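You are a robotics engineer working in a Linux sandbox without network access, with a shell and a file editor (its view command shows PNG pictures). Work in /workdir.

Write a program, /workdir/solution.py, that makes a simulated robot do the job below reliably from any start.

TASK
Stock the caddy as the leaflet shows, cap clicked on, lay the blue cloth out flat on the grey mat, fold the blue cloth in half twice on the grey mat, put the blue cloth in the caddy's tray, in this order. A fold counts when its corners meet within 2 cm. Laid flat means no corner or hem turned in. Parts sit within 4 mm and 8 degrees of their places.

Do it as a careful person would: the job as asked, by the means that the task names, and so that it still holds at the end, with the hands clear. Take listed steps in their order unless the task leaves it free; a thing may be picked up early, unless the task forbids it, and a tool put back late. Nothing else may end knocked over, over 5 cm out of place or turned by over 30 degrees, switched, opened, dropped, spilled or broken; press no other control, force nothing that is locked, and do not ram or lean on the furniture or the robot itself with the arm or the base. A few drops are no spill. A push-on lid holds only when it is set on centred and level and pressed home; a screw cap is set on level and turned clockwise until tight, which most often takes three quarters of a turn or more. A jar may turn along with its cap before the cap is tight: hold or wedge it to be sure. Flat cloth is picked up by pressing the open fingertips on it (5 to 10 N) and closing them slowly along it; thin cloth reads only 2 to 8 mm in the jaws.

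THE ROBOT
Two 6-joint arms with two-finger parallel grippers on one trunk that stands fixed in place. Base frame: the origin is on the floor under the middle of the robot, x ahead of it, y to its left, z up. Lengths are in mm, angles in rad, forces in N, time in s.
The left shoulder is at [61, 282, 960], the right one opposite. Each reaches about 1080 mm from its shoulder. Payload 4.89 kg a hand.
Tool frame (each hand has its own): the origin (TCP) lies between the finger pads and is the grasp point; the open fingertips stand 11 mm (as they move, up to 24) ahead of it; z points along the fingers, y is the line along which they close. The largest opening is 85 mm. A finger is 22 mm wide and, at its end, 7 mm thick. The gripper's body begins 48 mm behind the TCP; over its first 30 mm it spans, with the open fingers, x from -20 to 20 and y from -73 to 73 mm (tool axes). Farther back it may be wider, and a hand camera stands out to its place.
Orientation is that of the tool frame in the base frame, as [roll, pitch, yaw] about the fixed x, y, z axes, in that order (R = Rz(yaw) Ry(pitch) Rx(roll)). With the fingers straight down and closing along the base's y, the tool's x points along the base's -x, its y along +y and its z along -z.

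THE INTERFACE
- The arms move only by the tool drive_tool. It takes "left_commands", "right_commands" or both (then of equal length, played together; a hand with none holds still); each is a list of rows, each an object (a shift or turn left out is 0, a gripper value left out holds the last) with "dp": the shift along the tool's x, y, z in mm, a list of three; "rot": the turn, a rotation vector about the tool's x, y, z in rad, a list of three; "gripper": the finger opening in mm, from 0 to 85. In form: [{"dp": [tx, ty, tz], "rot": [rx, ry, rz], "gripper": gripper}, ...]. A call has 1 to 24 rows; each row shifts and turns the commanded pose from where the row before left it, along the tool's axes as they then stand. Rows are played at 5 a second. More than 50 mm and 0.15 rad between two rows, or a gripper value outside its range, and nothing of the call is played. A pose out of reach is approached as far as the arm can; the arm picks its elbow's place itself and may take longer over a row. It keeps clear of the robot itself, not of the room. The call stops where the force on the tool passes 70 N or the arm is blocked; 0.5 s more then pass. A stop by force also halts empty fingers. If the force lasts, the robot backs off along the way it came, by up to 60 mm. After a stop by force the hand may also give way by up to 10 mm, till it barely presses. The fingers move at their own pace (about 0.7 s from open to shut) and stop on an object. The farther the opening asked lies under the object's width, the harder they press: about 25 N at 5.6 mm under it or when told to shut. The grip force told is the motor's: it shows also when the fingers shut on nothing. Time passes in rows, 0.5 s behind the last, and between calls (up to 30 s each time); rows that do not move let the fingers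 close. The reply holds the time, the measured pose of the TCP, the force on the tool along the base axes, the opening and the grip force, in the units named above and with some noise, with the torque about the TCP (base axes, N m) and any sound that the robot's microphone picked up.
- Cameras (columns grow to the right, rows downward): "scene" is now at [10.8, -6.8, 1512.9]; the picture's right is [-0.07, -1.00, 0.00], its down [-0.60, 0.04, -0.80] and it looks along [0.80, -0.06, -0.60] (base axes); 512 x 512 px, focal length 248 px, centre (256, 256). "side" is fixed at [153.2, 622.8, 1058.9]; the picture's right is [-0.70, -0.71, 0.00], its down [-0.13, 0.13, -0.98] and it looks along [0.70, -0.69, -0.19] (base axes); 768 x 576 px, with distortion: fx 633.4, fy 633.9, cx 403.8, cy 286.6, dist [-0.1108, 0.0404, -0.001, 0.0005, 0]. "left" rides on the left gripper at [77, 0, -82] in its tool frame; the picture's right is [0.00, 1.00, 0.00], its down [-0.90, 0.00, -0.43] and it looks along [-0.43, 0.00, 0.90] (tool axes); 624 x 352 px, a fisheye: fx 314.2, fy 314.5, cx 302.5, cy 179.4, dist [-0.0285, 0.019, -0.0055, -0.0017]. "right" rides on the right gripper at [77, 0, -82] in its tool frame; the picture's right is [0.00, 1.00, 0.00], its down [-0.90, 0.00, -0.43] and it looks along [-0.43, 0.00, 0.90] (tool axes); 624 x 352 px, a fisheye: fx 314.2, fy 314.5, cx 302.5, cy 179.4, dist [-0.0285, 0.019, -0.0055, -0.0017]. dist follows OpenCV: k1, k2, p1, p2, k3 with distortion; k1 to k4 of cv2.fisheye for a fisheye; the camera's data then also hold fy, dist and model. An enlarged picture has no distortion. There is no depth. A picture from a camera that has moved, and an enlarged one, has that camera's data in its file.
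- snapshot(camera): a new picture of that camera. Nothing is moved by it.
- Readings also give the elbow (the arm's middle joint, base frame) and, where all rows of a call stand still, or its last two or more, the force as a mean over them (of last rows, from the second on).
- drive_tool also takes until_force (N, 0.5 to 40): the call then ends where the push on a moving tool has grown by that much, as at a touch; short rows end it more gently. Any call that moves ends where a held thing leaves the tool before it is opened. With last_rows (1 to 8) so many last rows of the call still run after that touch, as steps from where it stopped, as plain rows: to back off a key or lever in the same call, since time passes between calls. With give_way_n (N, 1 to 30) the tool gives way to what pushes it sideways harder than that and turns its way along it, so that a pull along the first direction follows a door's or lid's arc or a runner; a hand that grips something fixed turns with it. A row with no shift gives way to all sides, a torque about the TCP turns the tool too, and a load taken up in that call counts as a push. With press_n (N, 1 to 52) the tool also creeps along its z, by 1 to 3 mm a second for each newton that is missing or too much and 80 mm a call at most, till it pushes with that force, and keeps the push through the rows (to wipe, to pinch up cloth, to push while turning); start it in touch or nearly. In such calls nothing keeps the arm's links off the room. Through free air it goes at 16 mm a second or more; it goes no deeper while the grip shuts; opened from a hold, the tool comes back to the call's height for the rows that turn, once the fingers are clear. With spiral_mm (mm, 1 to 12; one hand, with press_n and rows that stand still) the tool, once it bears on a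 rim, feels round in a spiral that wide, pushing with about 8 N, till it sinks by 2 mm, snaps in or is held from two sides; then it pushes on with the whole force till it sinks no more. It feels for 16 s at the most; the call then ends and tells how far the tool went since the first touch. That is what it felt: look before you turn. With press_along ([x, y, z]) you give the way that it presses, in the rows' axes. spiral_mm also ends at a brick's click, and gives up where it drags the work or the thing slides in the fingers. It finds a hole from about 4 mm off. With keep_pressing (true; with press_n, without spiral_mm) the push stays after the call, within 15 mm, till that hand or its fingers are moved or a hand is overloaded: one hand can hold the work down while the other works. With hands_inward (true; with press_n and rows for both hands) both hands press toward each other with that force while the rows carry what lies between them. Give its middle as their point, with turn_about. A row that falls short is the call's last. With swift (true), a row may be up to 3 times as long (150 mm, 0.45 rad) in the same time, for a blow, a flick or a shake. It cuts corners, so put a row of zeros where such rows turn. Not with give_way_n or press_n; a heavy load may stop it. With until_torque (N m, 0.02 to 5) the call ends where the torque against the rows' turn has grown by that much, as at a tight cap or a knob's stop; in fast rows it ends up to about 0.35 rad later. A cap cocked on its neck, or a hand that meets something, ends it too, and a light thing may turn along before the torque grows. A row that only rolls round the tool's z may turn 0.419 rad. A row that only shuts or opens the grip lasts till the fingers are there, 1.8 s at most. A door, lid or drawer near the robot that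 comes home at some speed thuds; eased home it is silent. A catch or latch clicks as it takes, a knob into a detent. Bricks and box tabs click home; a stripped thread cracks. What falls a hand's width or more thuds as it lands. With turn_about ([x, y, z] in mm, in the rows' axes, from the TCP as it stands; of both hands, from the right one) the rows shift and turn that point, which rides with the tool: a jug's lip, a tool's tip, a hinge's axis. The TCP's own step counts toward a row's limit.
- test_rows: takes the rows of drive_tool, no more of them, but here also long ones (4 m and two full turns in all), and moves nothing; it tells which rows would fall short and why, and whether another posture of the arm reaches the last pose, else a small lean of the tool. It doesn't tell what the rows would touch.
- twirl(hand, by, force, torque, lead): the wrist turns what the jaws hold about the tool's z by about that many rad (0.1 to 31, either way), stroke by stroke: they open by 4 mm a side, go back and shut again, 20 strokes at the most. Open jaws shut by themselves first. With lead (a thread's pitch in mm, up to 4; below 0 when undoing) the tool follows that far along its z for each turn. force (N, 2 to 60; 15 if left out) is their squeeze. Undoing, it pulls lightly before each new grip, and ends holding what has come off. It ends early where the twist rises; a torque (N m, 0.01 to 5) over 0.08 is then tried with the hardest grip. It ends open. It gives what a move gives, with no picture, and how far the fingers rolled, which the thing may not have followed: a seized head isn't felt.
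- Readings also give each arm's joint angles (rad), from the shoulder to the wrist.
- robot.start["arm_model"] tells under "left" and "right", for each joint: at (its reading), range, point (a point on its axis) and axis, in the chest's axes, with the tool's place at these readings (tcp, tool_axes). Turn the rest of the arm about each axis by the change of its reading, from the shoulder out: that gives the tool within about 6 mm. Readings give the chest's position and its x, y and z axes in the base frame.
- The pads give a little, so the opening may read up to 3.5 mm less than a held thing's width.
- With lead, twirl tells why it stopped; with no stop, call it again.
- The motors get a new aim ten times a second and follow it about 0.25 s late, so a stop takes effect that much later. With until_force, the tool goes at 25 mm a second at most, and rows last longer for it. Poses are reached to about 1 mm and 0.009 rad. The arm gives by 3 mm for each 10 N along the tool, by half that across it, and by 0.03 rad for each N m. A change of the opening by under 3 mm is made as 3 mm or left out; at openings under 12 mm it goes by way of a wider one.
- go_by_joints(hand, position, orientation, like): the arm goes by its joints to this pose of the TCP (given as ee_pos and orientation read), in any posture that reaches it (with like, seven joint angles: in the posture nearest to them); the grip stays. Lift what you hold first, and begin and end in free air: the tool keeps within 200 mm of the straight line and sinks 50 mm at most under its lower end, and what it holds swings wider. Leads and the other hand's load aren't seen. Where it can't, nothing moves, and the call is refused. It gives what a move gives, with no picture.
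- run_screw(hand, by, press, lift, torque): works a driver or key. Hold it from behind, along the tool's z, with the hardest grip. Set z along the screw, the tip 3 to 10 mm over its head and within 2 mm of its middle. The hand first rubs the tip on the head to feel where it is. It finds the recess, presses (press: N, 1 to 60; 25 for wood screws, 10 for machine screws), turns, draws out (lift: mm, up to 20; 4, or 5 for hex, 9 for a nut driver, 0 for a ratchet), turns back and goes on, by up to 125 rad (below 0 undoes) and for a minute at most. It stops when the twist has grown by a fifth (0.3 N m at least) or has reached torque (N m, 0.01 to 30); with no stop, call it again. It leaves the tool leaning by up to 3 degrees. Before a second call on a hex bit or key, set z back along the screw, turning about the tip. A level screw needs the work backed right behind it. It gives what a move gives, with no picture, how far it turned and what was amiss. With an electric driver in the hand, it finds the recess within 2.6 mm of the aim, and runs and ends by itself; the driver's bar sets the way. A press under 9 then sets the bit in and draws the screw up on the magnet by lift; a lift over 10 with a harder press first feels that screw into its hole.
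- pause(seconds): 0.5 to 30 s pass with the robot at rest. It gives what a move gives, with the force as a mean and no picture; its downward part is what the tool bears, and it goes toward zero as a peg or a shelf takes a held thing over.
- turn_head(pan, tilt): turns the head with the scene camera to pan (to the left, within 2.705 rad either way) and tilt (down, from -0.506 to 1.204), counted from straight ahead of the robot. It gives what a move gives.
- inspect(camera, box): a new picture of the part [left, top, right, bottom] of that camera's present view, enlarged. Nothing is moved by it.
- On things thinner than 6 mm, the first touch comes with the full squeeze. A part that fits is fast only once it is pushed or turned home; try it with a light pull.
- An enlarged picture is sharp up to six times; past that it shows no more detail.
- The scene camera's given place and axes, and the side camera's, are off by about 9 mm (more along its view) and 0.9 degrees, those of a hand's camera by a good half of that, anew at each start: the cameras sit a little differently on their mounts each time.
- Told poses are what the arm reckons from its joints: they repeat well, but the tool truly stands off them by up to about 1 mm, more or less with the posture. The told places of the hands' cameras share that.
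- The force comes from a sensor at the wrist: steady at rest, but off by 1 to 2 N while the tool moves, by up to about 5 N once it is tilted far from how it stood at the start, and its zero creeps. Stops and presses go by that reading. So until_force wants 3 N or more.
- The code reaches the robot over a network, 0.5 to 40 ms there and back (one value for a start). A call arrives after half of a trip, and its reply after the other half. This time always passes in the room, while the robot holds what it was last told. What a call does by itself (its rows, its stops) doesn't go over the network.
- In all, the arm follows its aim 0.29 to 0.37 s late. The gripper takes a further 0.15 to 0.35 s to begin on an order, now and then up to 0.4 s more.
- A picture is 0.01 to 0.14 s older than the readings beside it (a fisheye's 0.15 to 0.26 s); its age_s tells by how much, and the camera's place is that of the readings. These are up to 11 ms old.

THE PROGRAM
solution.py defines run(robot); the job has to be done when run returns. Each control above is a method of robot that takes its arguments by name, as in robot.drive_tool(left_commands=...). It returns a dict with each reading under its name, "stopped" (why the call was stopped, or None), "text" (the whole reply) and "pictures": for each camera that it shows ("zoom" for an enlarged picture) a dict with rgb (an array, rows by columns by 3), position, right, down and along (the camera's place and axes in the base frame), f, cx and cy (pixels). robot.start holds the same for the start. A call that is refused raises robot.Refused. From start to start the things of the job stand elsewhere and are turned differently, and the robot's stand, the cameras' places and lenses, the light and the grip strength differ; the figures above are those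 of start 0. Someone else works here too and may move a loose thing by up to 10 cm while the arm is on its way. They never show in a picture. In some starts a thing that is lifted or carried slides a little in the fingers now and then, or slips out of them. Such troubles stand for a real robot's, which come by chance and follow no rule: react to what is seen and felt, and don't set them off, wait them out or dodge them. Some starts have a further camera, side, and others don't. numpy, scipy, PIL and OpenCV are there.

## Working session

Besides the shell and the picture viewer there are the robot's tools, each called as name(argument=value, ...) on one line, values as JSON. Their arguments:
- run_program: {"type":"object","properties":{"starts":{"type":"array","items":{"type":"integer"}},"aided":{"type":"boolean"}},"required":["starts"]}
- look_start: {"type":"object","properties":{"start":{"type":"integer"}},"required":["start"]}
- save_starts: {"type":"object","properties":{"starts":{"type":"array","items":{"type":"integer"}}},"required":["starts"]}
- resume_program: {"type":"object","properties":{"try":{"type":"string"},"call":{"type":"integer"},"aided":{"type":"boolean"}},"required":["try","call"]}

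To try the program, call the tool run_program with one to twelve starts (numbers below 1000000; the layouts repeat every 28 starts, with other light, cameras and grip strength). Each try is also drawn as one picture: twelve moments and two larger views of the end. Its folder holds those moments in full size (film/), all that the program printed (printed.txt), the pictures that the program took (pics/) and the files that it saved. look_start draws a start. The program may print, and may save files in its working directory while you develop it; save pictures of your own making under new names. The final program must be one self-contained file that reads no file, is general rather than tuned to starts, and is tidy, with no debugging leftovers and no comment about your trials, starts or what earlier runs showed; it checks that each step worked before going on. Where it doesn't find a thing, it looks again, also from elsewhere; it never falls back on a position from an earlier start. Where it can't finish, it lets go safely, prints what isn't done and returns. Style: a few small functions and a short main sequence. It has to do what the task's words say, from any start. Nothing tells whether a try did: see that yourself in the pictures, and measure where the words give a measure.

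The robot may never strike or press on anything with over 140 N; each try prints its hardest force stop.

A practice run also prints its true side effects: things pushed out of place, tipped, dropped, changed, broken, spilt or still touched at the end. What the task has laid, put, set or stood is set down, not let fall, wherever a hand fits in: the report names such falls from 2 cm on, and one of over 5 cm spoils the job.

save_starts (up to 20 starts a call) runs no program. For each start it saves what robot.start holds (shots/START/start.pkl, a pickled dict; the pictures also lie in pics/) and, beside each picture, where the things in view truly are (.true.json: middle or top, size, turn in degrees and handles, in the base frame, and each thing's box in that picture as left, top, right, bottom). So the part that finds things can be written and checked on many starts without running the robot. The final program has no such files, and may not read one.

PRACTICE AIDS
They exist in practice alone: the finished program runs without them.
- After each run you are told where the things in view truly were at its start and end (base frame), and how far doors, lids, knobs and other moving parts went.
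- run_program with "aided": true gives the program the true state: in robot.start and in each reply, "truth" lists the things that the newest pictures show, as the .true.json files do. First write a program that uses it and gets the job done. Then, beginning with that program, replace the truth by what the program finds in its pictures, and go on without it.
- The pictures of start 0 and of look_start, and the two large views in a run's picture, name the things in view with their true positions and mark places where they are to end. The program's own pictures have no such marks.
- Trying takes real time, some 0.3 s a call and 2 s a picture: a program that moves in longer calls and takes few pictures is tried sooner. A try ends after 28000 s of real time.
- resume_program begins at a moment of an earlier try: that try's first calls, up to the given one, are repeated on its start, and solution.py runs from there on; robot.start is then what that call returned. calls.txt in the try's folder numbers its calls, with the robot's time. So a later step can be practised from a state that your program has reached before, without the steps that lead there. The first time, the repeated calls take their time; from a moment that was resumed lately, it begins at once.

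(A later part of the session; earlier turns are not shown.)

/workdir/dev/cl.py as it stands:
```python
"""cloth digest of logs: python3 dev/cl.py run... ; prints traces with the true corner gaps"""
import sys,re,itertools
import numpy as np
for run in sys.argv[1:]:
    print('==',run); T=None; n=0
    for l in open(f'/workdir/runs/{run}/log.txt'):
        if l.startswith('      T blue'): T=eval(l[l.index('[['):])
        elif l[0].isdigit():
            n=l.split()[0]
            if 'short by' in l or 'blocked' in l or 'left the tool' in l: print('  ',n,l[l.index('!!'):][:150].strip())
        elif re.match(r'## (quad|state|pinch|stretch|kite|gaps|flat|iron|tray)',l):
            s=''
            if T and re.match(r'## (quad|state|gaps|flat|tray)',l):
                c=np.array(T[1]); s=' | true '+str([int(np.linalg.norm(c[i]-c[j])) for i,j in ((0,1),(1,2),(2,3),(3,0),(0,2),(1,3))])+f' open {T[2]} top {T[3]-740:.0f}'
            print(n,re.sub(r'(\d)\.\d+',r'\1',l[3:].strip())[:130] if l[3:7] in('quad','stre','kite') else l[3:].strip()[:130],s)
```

run_program(starts=[1,5,8,10,12,13,15,16,17,21,23,24], aided=true)

```text
start 1: the program ran to its end; ended at 416 s after 192 calls; force stops 0; side effects: none; picture: runs/047_start1/film.png
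truly, at the start (base frame, mm): screen cleaner middle [1001.0, 185.0, 786.0], turned -68.0 degrees; dust blower middle [864.0, 264.0, 796.0], turned -91.0 degrees; lens brush middle [948.0, 209.0, 787.0], turned -77.0 degrees; swab tube middle [855.0, 364.0, 781.0], turned -53.0 degrees; sprayer cap middle [856.0, 199.0, 753.0], turned -101.0 degrees; blue cloth middle [756.0, 256.0, 757.0], its own corners [[801.0, 354.0, 741.0], [755.0, 279.0, 741.0], [644.0, 172.0, 741.0], [820.0, 243.0, 741.0]], 21% lying open; grey mat top [825.0, -50.0, 740.0], turned -90.0 degrees; caddy's tray top [775.0, -372.0, 744.0], turned -90.0 degrees; screen care caddy middle [800.0, -372.0, 753.0], turned -90.0 degrees
truly, at the end (base frame, mm): screen cleaner middle [1001.0, 185.0, 786.0], turned -68.0 degrees; dust blower middle [864.0, 264.0, 796.0], turned -91.0 degrees; lens brush middle [948.0, 209.0, 787.0], turned -77.0 degrees; swab tube middle [855.0, 364.0, 781.0], turned -53.0 degrees; sprayer cap middle [856.0, 199.0, 753.0], turned -101.0 degrees; blue cloth middle [803.0, -34.0, 743.0], its own corners [[651.0, -175.0, 741.0], [937.0, -151.0, 742.0], [948.0, 102.0, 741.0], [673.0, 121.0, 743.0]], 90% lying open; grey mat top [825.0, -50.0, 740.0], turned -90.0 degrees; caddy's tray top [775.0, -372.0, 744.0], turned -90.0 degrees; leaflet middle [1112.0, -77.0, 873.0], turned -79.0 degrees
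trouble the cloth doesn't lie flat

start 5: the program ran to its end; ended at 296 s after 148 calls; force stops 0; side effects: none; picture: runs/047_start5/film.png
truly, at the start (base frame, mm): screen cleaner middle [871.0, 349.0, 786.0], turned -117.0 degrees; dust blower middle [857.0, 277.0, 796.0], turned -107.0 degrees; lens brush middle [900.0, 216.0, 787.0], turned -90.0 degrees; swab tube middle [1006.0, 361.0, 781.0], turned -85.0 degrees; sprayer cap middle [865.0, 166.0, 753.0], turned -99.0 degrees; blue cloth middle [756.0, 256.0, 757.0], its own corners [[801.0, 354.0, 741.0], [755.0, 279.0, 741.0], [644.0, 172.0, 741.0], [820.0, 243.0, 741.0]], 21% lying open; grey mat top [825.0, -50.0, 740.0], turned -90.0 degrees; caddy's tray top [775.0, -372.0, 744.0], turned -90.0 degrees; screen care caddy middle [800.0, -372.0, 753.0], turned -90.0 degrees
truly, at the end (base frame, mm): screen cleaner middle [871.0, 349.0, 786.0], turned -117.0 degrees; dust blower middle [857.0, 277.0, 796.0], turned -107.0 degrees; lens brush middle [900.0, 216.0, 787.0], turned -90.0 degrees; swab tube middle [1006.0, 361.0, 781.0], turned -85.0 degrees; sprayer cap middle [865.0, 166.0, 753.0], turned -99.0 degrees; blue cloth middle [768.0, -380.0, 749.0], its own corners [[691.0, -305.0, 758.0], [775.0, -415.0, 752.0], [695.0, -308.0, 748.0], [696.0, -318.0, 750.0]], 26% lying open; grey mat top [825.0, -50.0, 740.0], turned -90.0 degrees; caddy's tray top [775.0, -372.0, 744.0], turned -90.0 degrees; screen care caddy middle [800.0, -372.0, 753.0], turned -90.0 degrees
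done 295.7

start 8: the program ran to its end; ended at 438 s after 202 calls; force stops 0; side effects: none; picture: runs/047_start8/film.png
truly, at the start (base frame, mm): screen cleaner middle [841.0, 284.0, 786.0], turned -52.0 degrees; dust blower middle [947.0, 229.0, 796.0], turned -85.0 degrees; lens brush middle [868.0, 213.0, 787.0], turned -62.0 degrees; swab tube middle [917.0, 282.0, 781.0], turned -92.0 degrees; sprayer cap middle [823.0, 184.0, 753.0], turned -79.0 degrees; blue cloth middle [756.0, 256.0, 757.0], its own corners [[801.0, 354.0, 741.0], [755.0, 279.0, 741.0], [644.0, 172.0, 741.0], [820.0, 243.0, 741.0]], 21% lying open; grey mat top [825.0, -50.0, 740.0], turned -90.0 degrees; caddy's tray top [775.0, -372.0, 744.0], turned -90.0 degrees; screen care caddy middle [800.0, -372.0, 753.0], turned -90.0 degrees
truly, at the end (base frame, mm): screen cleaner middle [841.0, 284.0, 786.0], turned -52.0 degrees; dust blower middle [947.0, 229.0, 796.0], turned -85.0 degrees; lens brush middle [868.0, 213.0, 787.0], turned -62.0 degrees; swab tube middle [917.0, 282.0, 781.0], turned -92.0 degrees; sprayer cap middle [823.0, 182.0, 753.0], turned -76.0 degrees; blue cloth middle [776.0, 24.0, 746.0], its own corners [[657.0, -98.0, 743.0], [853.0, -9.0, 741.0], [943.0, 139.0, 749.0], [730.0, 68.0, 741.0]], 65% lying open; grey mat top [825.0, -50.0, 740.0], turned -90.0 degrees; caddy's tray top [775.0, -372.0, 744.0], turned -90.0 degrees; screen care caddy middle [800.0, -372.0, 753.0], turned -90.0 degrees
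trouble the cloth doesn't lie flat

start 10: the program ran to its end; ended at 289 s after 148 calls; force stops 0; side effects: none; picture: runs/047_start10/film.png
truly, at the start (base frame, mm): screen cleaner middle [850.0, 239.0, 786.0], turned -103.0 degrees; dust blower middle [923.0, 257.0, 796.0], turned -53.0 degrees; lens brush middle [946.0, 166.0, 787.0], turned -95.0 degrees; swab tube middle [1038.0, 342.0, 781.0], turned -116.0 degrees; sprayer cap middle [884.0, 161.0, 753.0], turned -74.0 degrees; blue cloth middle [756.0, 256.0, 757.0], its own corners [[801.0, 354.0, 741.0], [755.0, 279.0, 741.0], [644.0, 172.0, 741.0], [820.0, 243.0, 741.0]], 21% lying open; grey mat top [825.0, -50.0, 740.0], turned -90.0 degrees; caddy's tray top [775.0, -372.0, 744.0], turned -90.0 degrees; screen care caddy middle [800.0, -372.0, 753.0], turned -90.0 degrees
truly, at the end (base frame, mm): screen cleaner middle [850.0, 239.0, 786.0], turned -103.0 degrees; dust blower middle [923.0, 257.0, 796.0], turned -53.0 degrees; lens brush middle [946.0, 166.0, 787.0], turned -95.0 degrees; swab tube middle [1038.0, 342.0, 781.0], turned -116.0 degrees; sprayer cap middle [827.0, 157.0, 753.0], turned -94.0 degrees; blue cloth middle [805.0, -10.0, 742.0], its own corners [[646.0, -148.0, 741.0], [936.0, -167.0, 741.0], [940.0, 129.0, 741.0], [684.0, 137.0, 749.0]], 94% lying open; grey mat top [825.0, -50.0, 740.0], turned -90.0 degrees; caddy's tray top [775.0, -372.0, 744.0], turned -90.0 degrees; leaflet middle [1148.0, 42.0, 873.0], turned -99.0 degrees; screen care caddy middle [800.0, -372.0, 753.0], turned -90.0 degrees
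trouble the cloth doesn't lie flat

start 12: the program ran to its end; ended at 303 s after 147 calls; force stops 0; side effects: none; picture: runs/047_start12/film.png
truly, at the start (base frame, mm): screen cleaner middle [1013.0, 310.0, 786.0], turned -97.0 degrees; dust blower middle [940.0, 214.0, 796.0], turned -97.0 degrees; lens brush middle [869.0, 226.0, 787.0], turned -82.0 degrees; swab tube middle [901.0, 284.0, 781.0], turned -70.0 degrees; sprayer cap middle [840.0, 173.0, 753.0], turned -73.0 degrees; blue cloth middle [756.0, 256.0, 757.0], its own corners [[801.0, 354.0, 741.0], [755.0, 279.0, 741.0], [644.0, 172.0, 741.0], [820.0, 243.0, 741.0]], 21% lying open; grey mat top [825.0, -50.0, 740.0], turned -90.0 degrees; caddy's tray top [775.0, -372.0, 744.0], turned -90.0 degrees
truly, at the end (base frame, mm): screen cleaner middle [1013.0, 310.0, 786.0], turned -97.0 degrees; dust blower middle [940.0, 214.0, 796.0], turned -97.0 degrees; lens brush middle [869.0, 226.0, 787.0], turned -82.0 degrees; swab tube middle [901.0, 284.0, 781.0], turned -70.0 degrees; sprayer cap middle [840.0, 173.0, 753.0], turned -73.0 degrees; blue cloth middle [793.0, -16.0, 742.0], its own corners [[638.0, -160.0, 741.0], [933.0, -167.0, 741.0], [938.0, 129.0, 745.0], [664.0, 125.0, 748.0]], 97% lying open; grey mat top [825.0, -50.0, 740.0], turned -90.0 degrees; caddy's tray top [775.0, -372.0, 744.0], turned -90.0 degrees; leaflet middle [1142.0, -46.0, 873.0], turned -109.0 degrees; screen care caddy middle [800.0, -372.0, 753.0], turned -90.0 degrees
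trouble the cloth doesn't lie flat

start 13: the program ran to its end; ended at 351 s after 171 calls; force stops 0; side effects: none; picture: runs/047_start13/film.png
truly, at the start (base frame, mm): screen cleaner middle [916.0, 299.0, 786.0], turned -79.0 degrees; dust blower middle [863.0, 237.0, 796.0], turned -76.0 degrees; lens brush middle [950.0, 206.0, 787.0], turned -115.0 degrees; swab tube middle [980.0, 343.0, 781.0], turned -63.0 degrees; sprayer cap middle [819.0, 174.0, 753.0], turned -65.0 degrees; blue cloth middle [756.0, 256.0, 757.0], its own corners [[801.0, 354.0, 741.0], [755.0, 279.0, 741.0], [644.0, 172.0, 741.0], [820.0, 243.0, 741.0]], 21% lying open; grey mat top [825.0, -50.0, 740.0], turned -90.0 degrees; caddy's tray top [775.0, -372.0, 744.0], turned -90.0 degrees; screen care caddy middle [800.0, -372.0, 753.0], turned -90.0 degrees
truly, at the end (base frame, mm): screen cleaner middle [916.0, 299.0, 786.0], turned -79.0 degrees; dust blower middle [863.0, 237.0, 796.0], turned -75.0 degrees; lens brush middle [950.0, 206.0, 787.0], turned -115.0 degrees; swab tube middle [980.0, 343.0, 781.0], turned -63.0 degrees; sprayer cap middle [819.0, 178.0, 753.0], turned -66.0 degrees; blue cloth middle [769.0, -376.0, 749.0], its own corners [[708.0, -297.0, 748.0], [707.0, -305.0, 751.0], [709.0, -293.0, 757.0], [767.0, -381.0, 751.0]], 25% lying open; grey mat top [825.0, -50.0, 740.0], turned -90.0 degrees; caddy's tray top [775.0, -372.0, 744.0], turned -90.0 degrees; screen care caddy middle [800.0, -372.0, 753.0], turned -90.0 degrees
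done 350.6

start 15: the program ran to its end; ended at 339 s after 163 calls; force stops 0; side effects: none; picture: runs/047_start15/film.png
truly, at the start (base frame, mm): screen cleaner middle [866.0, 301.0, 786.0], turned -108.0 degrees; dust blower middle [1015.0, 248.0, 796.0], turned -104.0 degrees; lens brush middle [935.0, 163.0, 787.0], turned -90.0 degrees; swab tube middle [852.0, 244.0, 781.0], turned -81.0 degrees; sprayer cap middle [862.0, 166.0, 753.0], turned -72.0 degrees; blue cloth middle [756.0, 256.0, 757.0], its own corners [[801.0, 354.0, 741.0], [755.0, 279.0, 741.0], [644.0, 172.0, 741.0], [820.0, 243.0, 741.0]], 21% lying open; grey mat top [825.0, -50.0, 740.0], turned -90.0 degrees; caddy's tray top [775.0, -372.0, 744.0], turned -90.0 degrees; screen care caddy middle [800.0, -372.0, 753.0], turned -90.0 degrees
truly, at the end (base frame, mm): screen cleaner middle [866.0, 301.0, 786.0], turned -108.0 degrees; dust blower middle [1015.0, 248.0, 796.0], turned -104.0 degrees; lens brush middle [949.0, 219.0, 748.0], turned -53.0 degrees; swab tube middle [852.0, 244.0, 781.0], turned -81.0 degrees; sprayer cap middle [862.0, 166.0, 753.0], turned -72.0 degrees; blue cloth middle [793.0, -11.0, 742.0], its own corners [[641.0, -154.0, 741.0], [938.0, -156.0, 742.0], [889.0, 124.0, 741.0], [659.0, 142.0, 741.0]], 92% lying open; grey mat top [825.0, -50.0, 740.0], turned -90.0 degrees; caddy's tray top [775.0, -372.0, 744.0], turned -90.0 degrees; leaflet middle [1070.0, -37.0, 873.0], turned -88.0 degrees; screen care caddy middle [800.0, -372.0, 753.0], turned -90.0 degrees
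trouble the cloth doesn't lie flat

start 16: the program ran to its end; ended at 403 s after 189 calls; force stops 0; side effects: none; picture: runs/047_start16/film.png
truly, at the start (base frame, mm): screen cleaner middle [837.0, 293.0, 786.0], turned -98.0 degrees; dust blower middle [898.0, 281.0, 796.0], turned -104.0 degrees; lens brush middle [944.0, 192.0, 787.0], turned -86.0 degrees; swab tube middle [871.0, 369.0, 781.0], turned -53.0 degrees; sprayer cap middle [862.0, 179.0, 753.0], turned -121.0 degrees; blue cloth middle [756.0, 256.0, 757.0], its own corners [[801.0, 354.0, 741.0], [755.0, 279.0, 741.0], [644.0, 172.0, 741.0], [820.0, 243.0, 741.0]], 21% lying open; grey mat top [825.0, -50.0, 740.0], turned -90.0 degrees; caddy's tray top [775.0, -372.0, 744.0], turned -90.0 degrees; screen care caddy middle [800.0, -372.0, 753.0], turned -90.0 degrees
truly, at the end (base frame, mm): screen cleaner middle [837.0, 293.0, 786.0], turned -98.0 degrees; dust blower middle [898.0, 281.0, 796.0], turned -104.0 degrees; lens brush middle [944.0, 192.0, 787.0], turned -86.0 degrees; swab tube middle [871.0, 369.0, 781.0], turned -53.0 degrees; sprayer cap middle [862.0, 179.0, 753.0], turned -121.0 degrees; blue cloth middle [763.0, -376.0, 749.0], its own corners [[680.0, -320.0, 747.0], [735.0, -320.0, 749.0], [687.0, -322.0, 749.0], [682.0, -317.0, 745.0]], 25% lying open; grey mat top [825.0, -50.0, 740.0], turned -90.0 degrees; caddy's tray top [775.0, -372.0, 744.0], turned -90.0 degrees; screen care caddy middle [800.0, -372.0, 753.0], turned -90.0 degrees
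done 403.2

start 17: the program ran to its end; ended at 268 s after 138 calls; force stops 0; side effects: none; picture: runs/047_start17/film.png
truly, at the start (base frame, mm): screen cleaner middle [840.0, 335.0, 786.0], turned -57.0 degrees; dust blower middle [1006.0, 187.0, 796.0], turned -88.0 degrees; lens brush middle [917.0, 214.0, 787.0], turned -105.0 degrees; swab tube middle [864.0, 236.0, 781.0], turned -101.0 degrees; sprayer cap middle [919.0, 164.0, 753.0], turned -65.0 degrees; blue cloth middle [756.0, 256.0, 757.0], its own corners [[801.0, 354.0, 741.0], [755.0, 279.0, 741.0], [644.0, 172.0, 741.0], [820.0, 243.0, 741.0]], 21% lying open; grey mat top [825.0, -50.0, 740.0], turned -90.0 degrees; caddy's tray top [775.0, -372.0, 744.0], turned -90.0 degrees; screen care caddy middle [800.0, -372.0, 753.0], turned -90.0 degrees
truly, at the end (base frame, mm): screen cleaner middle [840.0, 335.0, 786.0], turned -57.0 degrees; dust blower middle [1006.0, 187.0, 796.0], turned -88.0 degrees; lens brush middle [917.0, 214.0, 787.0], turned -105.0 degrees; swab tube middle [864.0, 236.0, 781.0], turned -101.0 degrees; sprayer cap middle [919.0, 164.0, 753.0], turned -65.0 degrees; blue cloth middle [787.0, -23.0, 742.0], its own corners [[928.0, 131.0, 741.0], [638.0, 113.0, 747.0], [647.0, -175.0, 741.0], [934.0, -160.0, 746.0]], 98% lying open; grey mat top [825.0, -50.0, 740.0], turned -90.0 degrees; caddy's tray top [775.0, -372.0, 744.0], turned -90.0 degrees; screen care caddy middle [800.0, -372.0, 753.0], turned -90.0 degrees; leaflet middle [1173.0, 34.0, 873.0], turned -96.0 degrees
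trouble the cloth doesn't lie flat

start 21: the program ran to its end; ended at 256 s after 137 calls; force stops 0; side effects: none; picture: runs/047_start21/film.png
truly, at the start (base frame, mm): screen cleaner middle [865.0, 265.0, 786.0], turned -121.0 degrees; dust blower middle [964.0, 250.0, 796.0], turned -74.0 degrees; lens brush middle [921.0, 162.0, 787.0], turned -79.0 degrees; swab tube middle [950.0, 346.0, 781.0], turned -96.0 degrees; sprayer cap middle [880.0, 183.0, 753.0], turned -98.0 degrees; blue cloth middle [756.0, 256.0, 757.0], its own corners [[801.0, 354.0, 741.0], [755.0, 279.0, 741.0], [644.0, 172.0, 741.0], [820.0, 243.0, 741.0]], 21% lying open; grey mat top [825.0, -50.0, 740.0], turned -90.0 degrees; caddy's tray top [775.0, -372.0, 744.0], turned -90.0 degrees; screen care caddy middle [800.0, -372.0, 753.0], turned -90.0 degrees
truly, at the end (base frame, mm): screen cleaner middle [865.0, 265.0, 786.0], turned -121.0 degrees; dust blower middle [964.0, 250.0, 796.0], turned -74.0 degrees; lens brush middle [923.0, 211.0, 748.0], turned -6.0 degrees; swab tube middle [950.0, 346.0, 781.0], turned -96.0 degrees; sprayer cap middle [880.0, 183.0, 753.0], turned -98.0 degrees; blue cloth middle [796.0, -16.0, 742.0], its own corners [[932.0, 141.0, 741.0], [642.0, 115.0, 747.0], [660.0, -173.0, 749.0], [936.0, -141.0, 741.0]], 97% lying open; grey mat top [825.0, -50.0, 740.0], turned -90.0 degrees; caddy's tray top [775.0, -372.0, 744.0], turned -90.0 degrees; leaflet middle [1160.0, -99.0, 873.0], turned -84.0 degrees
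trouble the cloth doesn't lie flat

start 23: the program ran to its end; ended at 287 s after 147 calls; force stops 0; side effects: none; picture: runs/047_start23/film.png
truly, at the start (base frame, mm): screen cleaner middle [908.0, 287.0, 786.0], turned -112.0 degrees; dust blower middle [1001.0, 167.0, 796.0], turned -100.0 degrees; lens brush middle [924.0, 210.0, 787.0], turned -84.0 degrees; swab tube middle [981.0, 360.0, 781.0], turned -69.0 degrees; sprayer cap middle [836.0, 222.0, 753.0], turned -82.0 degrees; blue cloth middle [756.0, 256.0, 757.0], its own corners [[801.0, 354.0, 741.0], [755.0, 279.0, 741.0], [644.0, 172.0, 741.0], [820.0, 243.0, 741.0]], 21% lying open; grey mat top [825.0, -50.0, 740.0], turned -90.0 degrees; caddy's tray top [775.0, -372.0, 744.0], turned -90.0 degrees; screen care caddy middle [800.0, -372.0, 753.0], turned -90.0 degrees
truly, at the end (base frame, mm): screen cleaner middle [908.0, 287.0, 786.0], turned -112.0 degrees; dust blower middle [1001.0, 167.0, 796.0], turned -100.0 degrees; lens brush middle [924.0, 210.0, 787.0], turned -84.0 degrees; swab tube middle [981.0, 360.0, 781.0], turned -69.0 degrees; sprayer cap middle [836.0, 222.0, 753.0], turned -82.0 degrees; blue cloth middle [807.0, 6.0, 743.0], its own corners [[681.0, -160.0, 741.0], [942.0, -128.0, 743.0], [933.0, 137.0, 741.0], [649.0, 132.0, 742.0]], 92% lying open; grey mat top [825.0, -50.0, 740.0], turned -90.0 degrees; caddy's tray top [775.0, -372.0, 744.0], turned -90.0 degrees; leaflet middle [1130.0, -115.0, 873.0], turned -88.0 degrees; screen care caddy middle [800.0, -372.0, 753.0], turned -90.0 degrees
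trouble the cloth doesn't lie flat

start 24: the program ran to its end; ended at 298 s after 149 calls; force stops 0; side effects: none; picture: runs/047_start24/film.png
truly, at the start (base frame, mm): screen cleaner middle [972.0, 298.0, 786.0], turned -62.0 degrees; dust blower middle [905.0, 245.0, 796.0], turned -85.0 degrees; lens brush middle [935.0, 174.0, 787.0], turned -92.0 degrees; swab tube middle [859.0, 341.0, 781.0], turned -66.0 degrees; sprayer cap middle [835.0, 171.0, 753.0], turned -85.0 degrees; blue cloth middle [756.0, 256.0, 757.0], its own corners [[801.0, 354.0, 741.0], [755.0, 279.0, 741.0], [644.0, 172.0, 741.0], [820.0, 243.0, 741.0]], 21% lying open; grey mat top [825.0, -50.0, 740.0], turned -90.0 degrees; caddy's tray top [775.0, -372.0, 744.0], turned -90.0 degrees; screen care caddy middle [800.0, -372.0, 753.0], turned -90.0 degrees
truly, at the end (base frame, mm): screen cleaner middle [972.0, 298.0, 786.0], turned -62.0 degrees; dust blower middle [905.0, 245.0, 796.0], turned -85.0 degrees; lens brush middle [935.0, 174.0, 787.0], turned -92.0 degrees; swab tube middle [859.0, 341.0, 781.0], turned -66.0 degrees; sprayer cap middle [835.0, 171.0, 753.0], turned -85.0 degrees; blue cloth middle [763.0, -372.0, 749.0], its own corners [[684.0, -307.0, 760.0], [766.0, -402.0, 753.0], [688.0, -296.0, 749.0], [687.0, -310.0, 749.0]], 27% lying open; grey mat top [825.0, -50.0, 740.0], turned -90.0 degrees; caddy's tray top [775.0, -372.0, 744.0], turned -90.0 degrees; screen care caddy middle [800.0, -372.0, 753.0], turned -90.0 degrees
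done 297.8
```

```bash
cd /workdir; python3 dev/cl.py 047_start{5,13,16,24,17,12} 2>&1 | grep -v "state 0.2" | sed 's/flat variant.*reach/reach/' | cut -c1-175
```

```text
== 047_start5
43 reach': 115, 'uneven': 15} 
55 pinch {'left': (1.3, 41.5), 'right': (1.5, 42.1)} 
58 stretch 132 267 
67 state 0.664 [193.99 280.04 203.55 299.22] [ 9.72 11.61 12.73 26.84]  | true [97, 274, 243, 247, 310, 295] open 0.66 top 21
77 pinch {'right': (2.0, 41.8), 'left': (2.0, 41.4)} 
81 stretch 251 267 
90 state 0.987 [294.34 296.36 293.31 288.6 ] [5.15 1.7  3.61 5.13]  | true [293, 292, 287, 291, 416, 406] open 0.98 top 13
94 pinch edge [775.26 115.83] -0.500 
94 pinch edge [ 786.82 -177.74] -0.500 
100 pinch {'left': (2.0, 41.7), 'right': (2.0, 41.8)} 
101 pinch uneven left [778.39 100.3 ] 130.323 132.677 2.355 
102 pinch uneven right [ 786.27 -162.  ] 133.000 132.581 -0.419 
112 gaps 1.071 [302.39 156.66 297.03 153.47] [5.44 2.82 1.52 4.8 ]  | true [5, 298, 12, 291, 303, 286] open 0.49 top 14
115 pinch edge [ 738.56 -191.14] 1.794 
121 pinch left 3.200 41.200 
124 pinch left 0.498 
132 gaps 1.070 [154.82 150.94 146.14 159.95] [4.69 4.7  6.9  4.22]  | true [137, 125, 11, 22, 13, 117] open 0.26 top 29
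135 pinch edge [738.14 -33.17] -1.088 
140 pinch right 3.600 41.900 
148 tray [158.   146.16 148.81 154.11] [5.31 9.39 5.43 7.51]  | true [138, 133, 10, 16, 11, 125] open 0.26 top 32
== 047_start13
43 reach': 130, 'uneven': 15} 
55 pinch {'left': (1.9, 26.1), 'right': (1.6, 26.0)} 
58 stretch 182 267 
67 state 0.957 [288.88 292.05 282.89 291.79] [ 2.36 11.18  5.88  9.05]  | true [283, 279, 278, 293, 411, 391] open 0.95 top 13
77 pinch {'right': (1.9, 26.0), 'left': (2.6, 25.7)} 
81 stretch 265 267 
90 state 0.986 [292.51 295.09 291.61 294.73] [8.87 4.07 4.95 3.01]  | true [290, 289, 293, 290, 416, 406] open 0.98 top 7
100 pinch {'right': (2.6, 26.0), 'left': (2.6, 25.8)} 
103 stretch 259 267 
112 state 0.993 [294.94 298.38 294.41 290.13] [4.06 2.42 5.5  6.54]  | true [289, 289, 293, 297, 415, 410] open 0.99 top 8
116 pinch edge [786.35 131.79] -0.500 
116 pinch edge [ 777.53 -162.33] 0.500 
122 pinch {'left': (2.6, 25.7), 'right': (2.6, 25.2)} 
123 pinch uneven left [786.09 116.07] 133.161 134.000 0.839 
124 pinch uneven right [ 777.96 -146.62] 133.677 131.194 -2.484 
134 gaps 1.051 [153.4  296.36 153.62 299.35] [4.37 2.46 4.3  6.13]  | true [10, 290, 3, 298, 299, 289] open 0.5 top 14
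137 pinch edge [ 735.17 -189.65] 1.500 
143 pinch left 6.100 25.800 
146 pinch left 0.119 
154 gaps 1.065 [154.12 146.02 154.89 155.83] [ 5.12  6.4   7.07 11.83]  | true [9, 17, 104, 97, 12, 92] open 0.26 top 33
157 pinch edge [735.23 -40.04] -0.265 
163 pinch right 3.500 25.900 
171 tray [151.45 141.62 153.24 153.68] [6.53 4.17 6.18 5.87]  | true [8, 13, 105, 102, 9, 96] open 0.25 top 30
== 047_start16
44 reach': 115, 'uneven': 15} 
56 pinch {'left': (2.4, 42.8), 'right': (1.9, 42.8)} 
59 stretch 102 267 
68 state 0.703 [250.   290.41 173.53 304.7 ] [16.88 14.08  8.94 10.78]  | true [224, 277, 132, 286, 364, 291] open 0.67 top 31
78 pinch {'right': (1.6, 42.1), 'left': (2.9, 42.4)} 
82 stretch 254 267 
91 state 0.954 [297.42 281.15 292.21 283.44] [ 5.47  1.81 13.46  4.99]  | true [291, 282, 278, 295, 413, 396] open 0.94 top 15
101 pinch {'right': (1.9, 42.9), 'left': (1.9, 42.7)} 
105 stretch 258 267 
114 state 0.984 [285.63 291.91 301.06 294.57] [5.14 5.44 6.72 0.87]  | true [295, 280, 293, 295, 411, 410] open 0.97 top 15
118 pinch edge [791.14 137.64] -1.500 
118 pinch edge [ 780.01 -155.28] 0.147 
124 pinch {'left': (1.9, 42.3), 'right': (1.9, 43.1)} 
125 pinch uneven left [791.58 122.55] 135.000 132.129 -2.871 
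126 pinch uneven right [ 784.41 -138.5 ] 135.774 133.161 -2.613 
136 gaps 1.043 [148.93 297.09 155.72 297.86] [3.8  5.95 1.22 1.94]  | true [294, 6, 296, 4, 297, 293] open 0.5 top 10
139 pinch edge [ 733.1  -188.59] 1.500 
144 pinch left 8.000 21.400 
147 pinch left 1.000 
155 pinch edge [ 733.1  -188.59] -5.500 
161 pinch left 4.000 4.700 
164 pinch left 0.000 
172 gaps 1.019 [155.68 146.23 149.57 144.56] [2.35 7.89 3.62 6.4 ]  | true [61, 42, 19, 3, 21, 58] open 0.25 top 25
175 pinch edge [741.55 -38.43] 0.794 
181 pinch right 6.100 34.900 
189 tray [149.86 147.5  149.39 159.22] [4.72 5.68 6.17 8.81]  | true [55, 48, 8, 4, 7, 53] open 0.25 top 27
== 047_start24
43 reach': 130, 'uneven': 15} 
55 pinch {'left': (2.3, 27.5), 'right': (2.0, 27.3)} 
58 stretch 155 267 
67 state 0.754 [228.4  273.21 248.27 300.34] [ 5.54  8.85  6.65 53.46]  | true [223, 267, 174, 245, 369, 267] open 0.74 top 21
77 pinch {'right': (2.0, 28.4), 'left': (2.3, 27.6)} 
81 stretch 245 267 
90 state 0.969 [294.75 297.38 286.69 283.89] [4.84 2.33 4.26 4.93]  | true [294, 288, 273, 293, 405, 406] open 0.96 top 15
94 pinch edge [776.64 121.12] -1.971 
94 pinch edge [ 785.17 -169.4 ] -1.500 
100 pinch {'left': (2.3, 27.6), 'right': (2.3, 28.0)} 
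101 pinch uneven left [781.81 107.02] 130.871 129.032 -1.839 
102 pinch uneven right [ 784.   -155.32] 130.323 135.226 4.903 
112 gaps 1.055 [300.8  155.57 295.94 153.68] [6.46 3.59 2.63 3.34]  | true [6, 297, 10, 294, 303, 288] open 0.49 top 16
115 pinch edge [ 739.93 -190.1 ] 1.500 
121 pinch left 3.100 5.800 
124 pinch left 0.073 
132 gaps 1.057 [150.24 143.57 155.6  158.74] [7.84 2.63 3.86 4.54]  | true [126, 121, 9, 16, 15, 117] open 0.26 top 39
135 pinch edge [736.2  -46.48] 1.441 
141 pinch right 3.100 28.100 
149 tray [165.86 147.59 149.71 154.55] [7.42 8.28 4.14 5.95]  | true [125, 131, 14, 11, 16, 121] open 0.27 top 39
== 047_start17
44 reach': 130, 'uneven': 15} 
56 pinch {'left': (2.4, 31.5), 'right': (2.0, 30.3)} 
59 stretch 186 267 
68 state 0.935 [290.21 276.24 285.74 290.1 ] [ 2.55 10.65  6.62 11.55]  | true [283, 273, 278, 293, 407, 390] open 0.93 top 13
78 pinch {'right': (1.5, 32.8), 'left': (2.0, 33.1)} 
82 stretch 266 267 
91 state 0.985 [291.85 291.29 292.13 297.15] [7.84 5.56 3.37 3.92]  | true [290, 288, 287, 291, 415, 402] open 0.98 top 9
   92 !! stopped in row 16 (left hand): the arm was blocked (arm near the other arm); the commanded pose is now the mea |  {'left hand out of reach, approac
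   96 !!  |  {'left hand out of reach, approached as far as the arm can': 'row 3 (row 3: the arm would meet the other arm; short by 7.0 mm and 0.0 rad)', 's
96 pinch give up [] 
101 state 0.985 [291.61 291.32 292.44 296.91] [7.58 5.78 4.   4.04]  | true [290, 288, 287, 291, 415, 402] open 0.98 top 9
   102 !! stopped in row 16 (left hand): the arm was blocked (arm near the other arm); the commanded pose is now the mea |  {'left hand out of reach, approac
   106 !!  |  {'left hand out of reach, approached as far as the arm can': 'row 3 (row 3: the arm would meet the other arm; short by 13.0 mm and 0.017 rad)',
106 pinch give up [] 
111 state 0.985 [291.86 290.28 292.2  297.65] [8.21 5.   3.94 3.49]  | true [290, 288, 287, 291, 415, 402] open 0.98 top 9
   112 !! stopped in row 16 (left hand): the arm was blocked (arm near the other arm); the commanded pose is now the mea |  {'left hand out of reach, approac
   116 !!  |  {'left hand out of reach, approached as far as the arm can': 'row 3 (row 3: the arm would meet the other arm; short by 5.0 mm and 0.0 rad)', 's
116 pinch give up [] 
121 state 0.985 [291.43 290.86 292.48 297.57] [8.21 4.99 3.7  4.1 ]  | true [290, 288, 287, 291, 415, 402] open 0.98 top 9
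   122 !! stopped in row 15 (left hand): the arm was blocked (arm near the other arm); the commanded pose is now the mea |  {'left hand out of reach, approac
   126 !!  |  {'left hand out of reach, approached as far as the arm can': 'row 3 (row 3: the arm would meet the other arm; short by 4.0 mm and 0.0 rad)', 's
126 pinch give up [] 
131 state 0.985 [291.82 290.97 292.17 296.87] [7.65 5.27 3.74 3.5 ]  | true [290, 288, 287, 291, 415, 402] open 0.98 top 9
   132 !! stopped in row 16 (left hand): the arm was blocked (arm near the other arm); the commanded pose is now the mea |  {'left hand out of reach, approac
   136 !!  |  {'left hand out of reach, approached as far as the arm can': 'row 3 (row 3: the arm would meet the other arm; short by 12.0 mm and 0.0 rad)', '
136 pinch give up [] 
== 047_start12
42 reach': 130, 'uneven': 15} 
54 pinch {'left': (2.0, 19.4), 'right': (2.0, 19.7)} 
57 stretch 159 267 
66 state 0.911 [287.95 289.49 267.57 287.45] [ 3.68 11.43  7.71 29.37]  | true [282, 267, 233, 261, 395, 340] open 0.9 top 20
75 pinch {'right': (2.3, 19.6), 'left': (2.0, 19.7)} 
79 stretch 247 267 
88 state 0.995 [293.48 294.   295.32 295.75] [12.87  1.67  3.66  3.57]  | true [292, 291, 282, 284, 419, 393] open 0.99 top 8
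98 pinch {'right': (2.3, 19.6), 'left': (2.9, 8.1)} 
101 stretch 258 267 
110 state 0.981 [295.21 293.98 284.68 295.72] [ 1.63  3.83  5.28 12.81]  | true [295, 296, 274, 286, 416, 397] open 0.97 top 12
   111 !! stopped in row 16 (left hand): the arm was blocked (arm near the other arm); the commanded pose is now the mea |  {'left hand out of reach, approac
   115 !!  |  {'left hand out of reach, approached as far as the arm can': 'row 3 (row 3: the arm would meet the other arm; short by 16.0 mm and 0.017 rad)',
115 pinch give up [] 
120 state 0.982 [295.58 294.06 284.15 295.88] [ 1.59  3.99  4.95 12.65]  | true [295, 296, 274, 286, 416, 397] open 0.97 top 12
   121 !! stopped in row 16 (left hand): the arm was blocked (arm near the other arm); the commanded pose is now the mea |  {'left hand out of reach, approac
   125 !!  |  {'left hand out of reach, approached as far as the arm can': 'row 3 (row 3: the arm would meet the other arm; short by 15.0 mm and 0.017 rad)',
125 pinch give up [] 
130 state 0.981 [295.64 294.22 284.17 295.44] [ 1.43  3.71  5.27 12.8 ]  | true [295, 296, 274, 286, 416, 397] open 0.97 top 12
   131 !! stopped in row 16 (left hand): the arm was blocked (arm near the other arm); the commanded pose is now the mea |  {'left hand out of reach, approac
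   135 !!  |  {'left hand out of reach, approached as far as the arm can': 'row 3 (row 3: the arm would meet the other arm; short by 13.0 mm and 0.017 rad)',
135 pinch give up [] 
140 state 0.981 [295.55 293.93 284.03 295.64] [ 1.79  3.79  5.29 12.45]  | true [295, 296, 274, 286, 416, 397] open 0.97 top 12
   141 !! stopped in row 17 (left hand): the arm was blocked (arm near the other arm); the commanded pose is now the mea |  {'stops so far': 4, 'stopped in r
   145 !!  |  {'left hand out of reach, approached as far as the arm can': 'row 3 (row 3: the arm would meet the other arm; short by 17.0 mm and 0.017 rad)',
145 pinch give up [] 
```

```bash
cd /workdir && python3 - <<'EOF'
import cv2,glob,numpy as np
rows=[]
for r in (5,13,16,24):
    fs=sorted(glob.glob(f'runs/047_start{r}/pics/*.png'))
    k=max(i for i,f in enumerate(fs) if f.endswith('left.png'))
    ims=[]
    for f in (fs[k-2 if r!=16 else k-4],fs[k-1],fs[k],fs[k+1]):
        im=cv2.imread(f)
        if im.shape[0]==im.shape[1] and f in (fs[k+1],fs[k-2 if r!=16 else k-4]):
            h=im.shape[0]; im=im[int(h*.25):int(h*.7),int(h*.15):int(h*.85)]
        s=min(500/im.shape[1],300/im.shape[0]); im=cv2.resize(im,None,fx=s,fy=s)
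        c=np.zeros((300,500,3),np.uint8); c[:im.shape[0],:im.shape[1]]=im[:300,:500]; ims.append(c)
    rows.append(np.hstack(ims))
cv2.imwrite('/tmp/a.png',np.vstack(rows))
EOF
grep -vE "^      T" runs/047_start17/log.txt | awk '$1>=91 && $1<=96' | cut -c1-330
```

```text
91 None inspe camera=scene box=[172, 231, 326, 326]
92 203.6 drive right=18 left=18 l[870.5, -71.6, 912.5] F[-0.3, 1.1, -0.3] w70.4 g0.0 r[650.0, -187.5, 911.7] F[0.8, -0.6, -0.1] w70.4 g0.1 !! stopped in row 16 (left hand): the arm was blocked (arm near the other arm); the commanded pose is now the mea |  {'left hand out of reach, approached as far as the arm can': 'row 15 (row 
93 204.5 drive right=1 left=1 l[871.3, -68.1, 913.3] F[0.0, 1.0, 0.9] w70.4 g0.1 r[650.0, -187.0, 911.8] F[0.1, 0.9, -0.6] w70.4 g0.0 !!  |  {'stops so far': 1}
94 None inspe camera=right box=[283, 23, 427, 151]
95 None inspe camera=left box=[136, 5, 283, 111]
96 205.9 drive right=7 left=7 l[893.4, -117.8, 841.7] F[0.0, 1.7, 0.6] w30.4 g0.1 r[655.1, -157.8, 835.8] F[0.9, 0.5, 0.1] w30.4 g0.1 !!  |  {'left hand out of reach, approached as far as the arm can': 'row 3 (row 3: the arm would meet the other arm; short by 7.0 mm and 0.0 rad)', 'stops so far': 1}
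```

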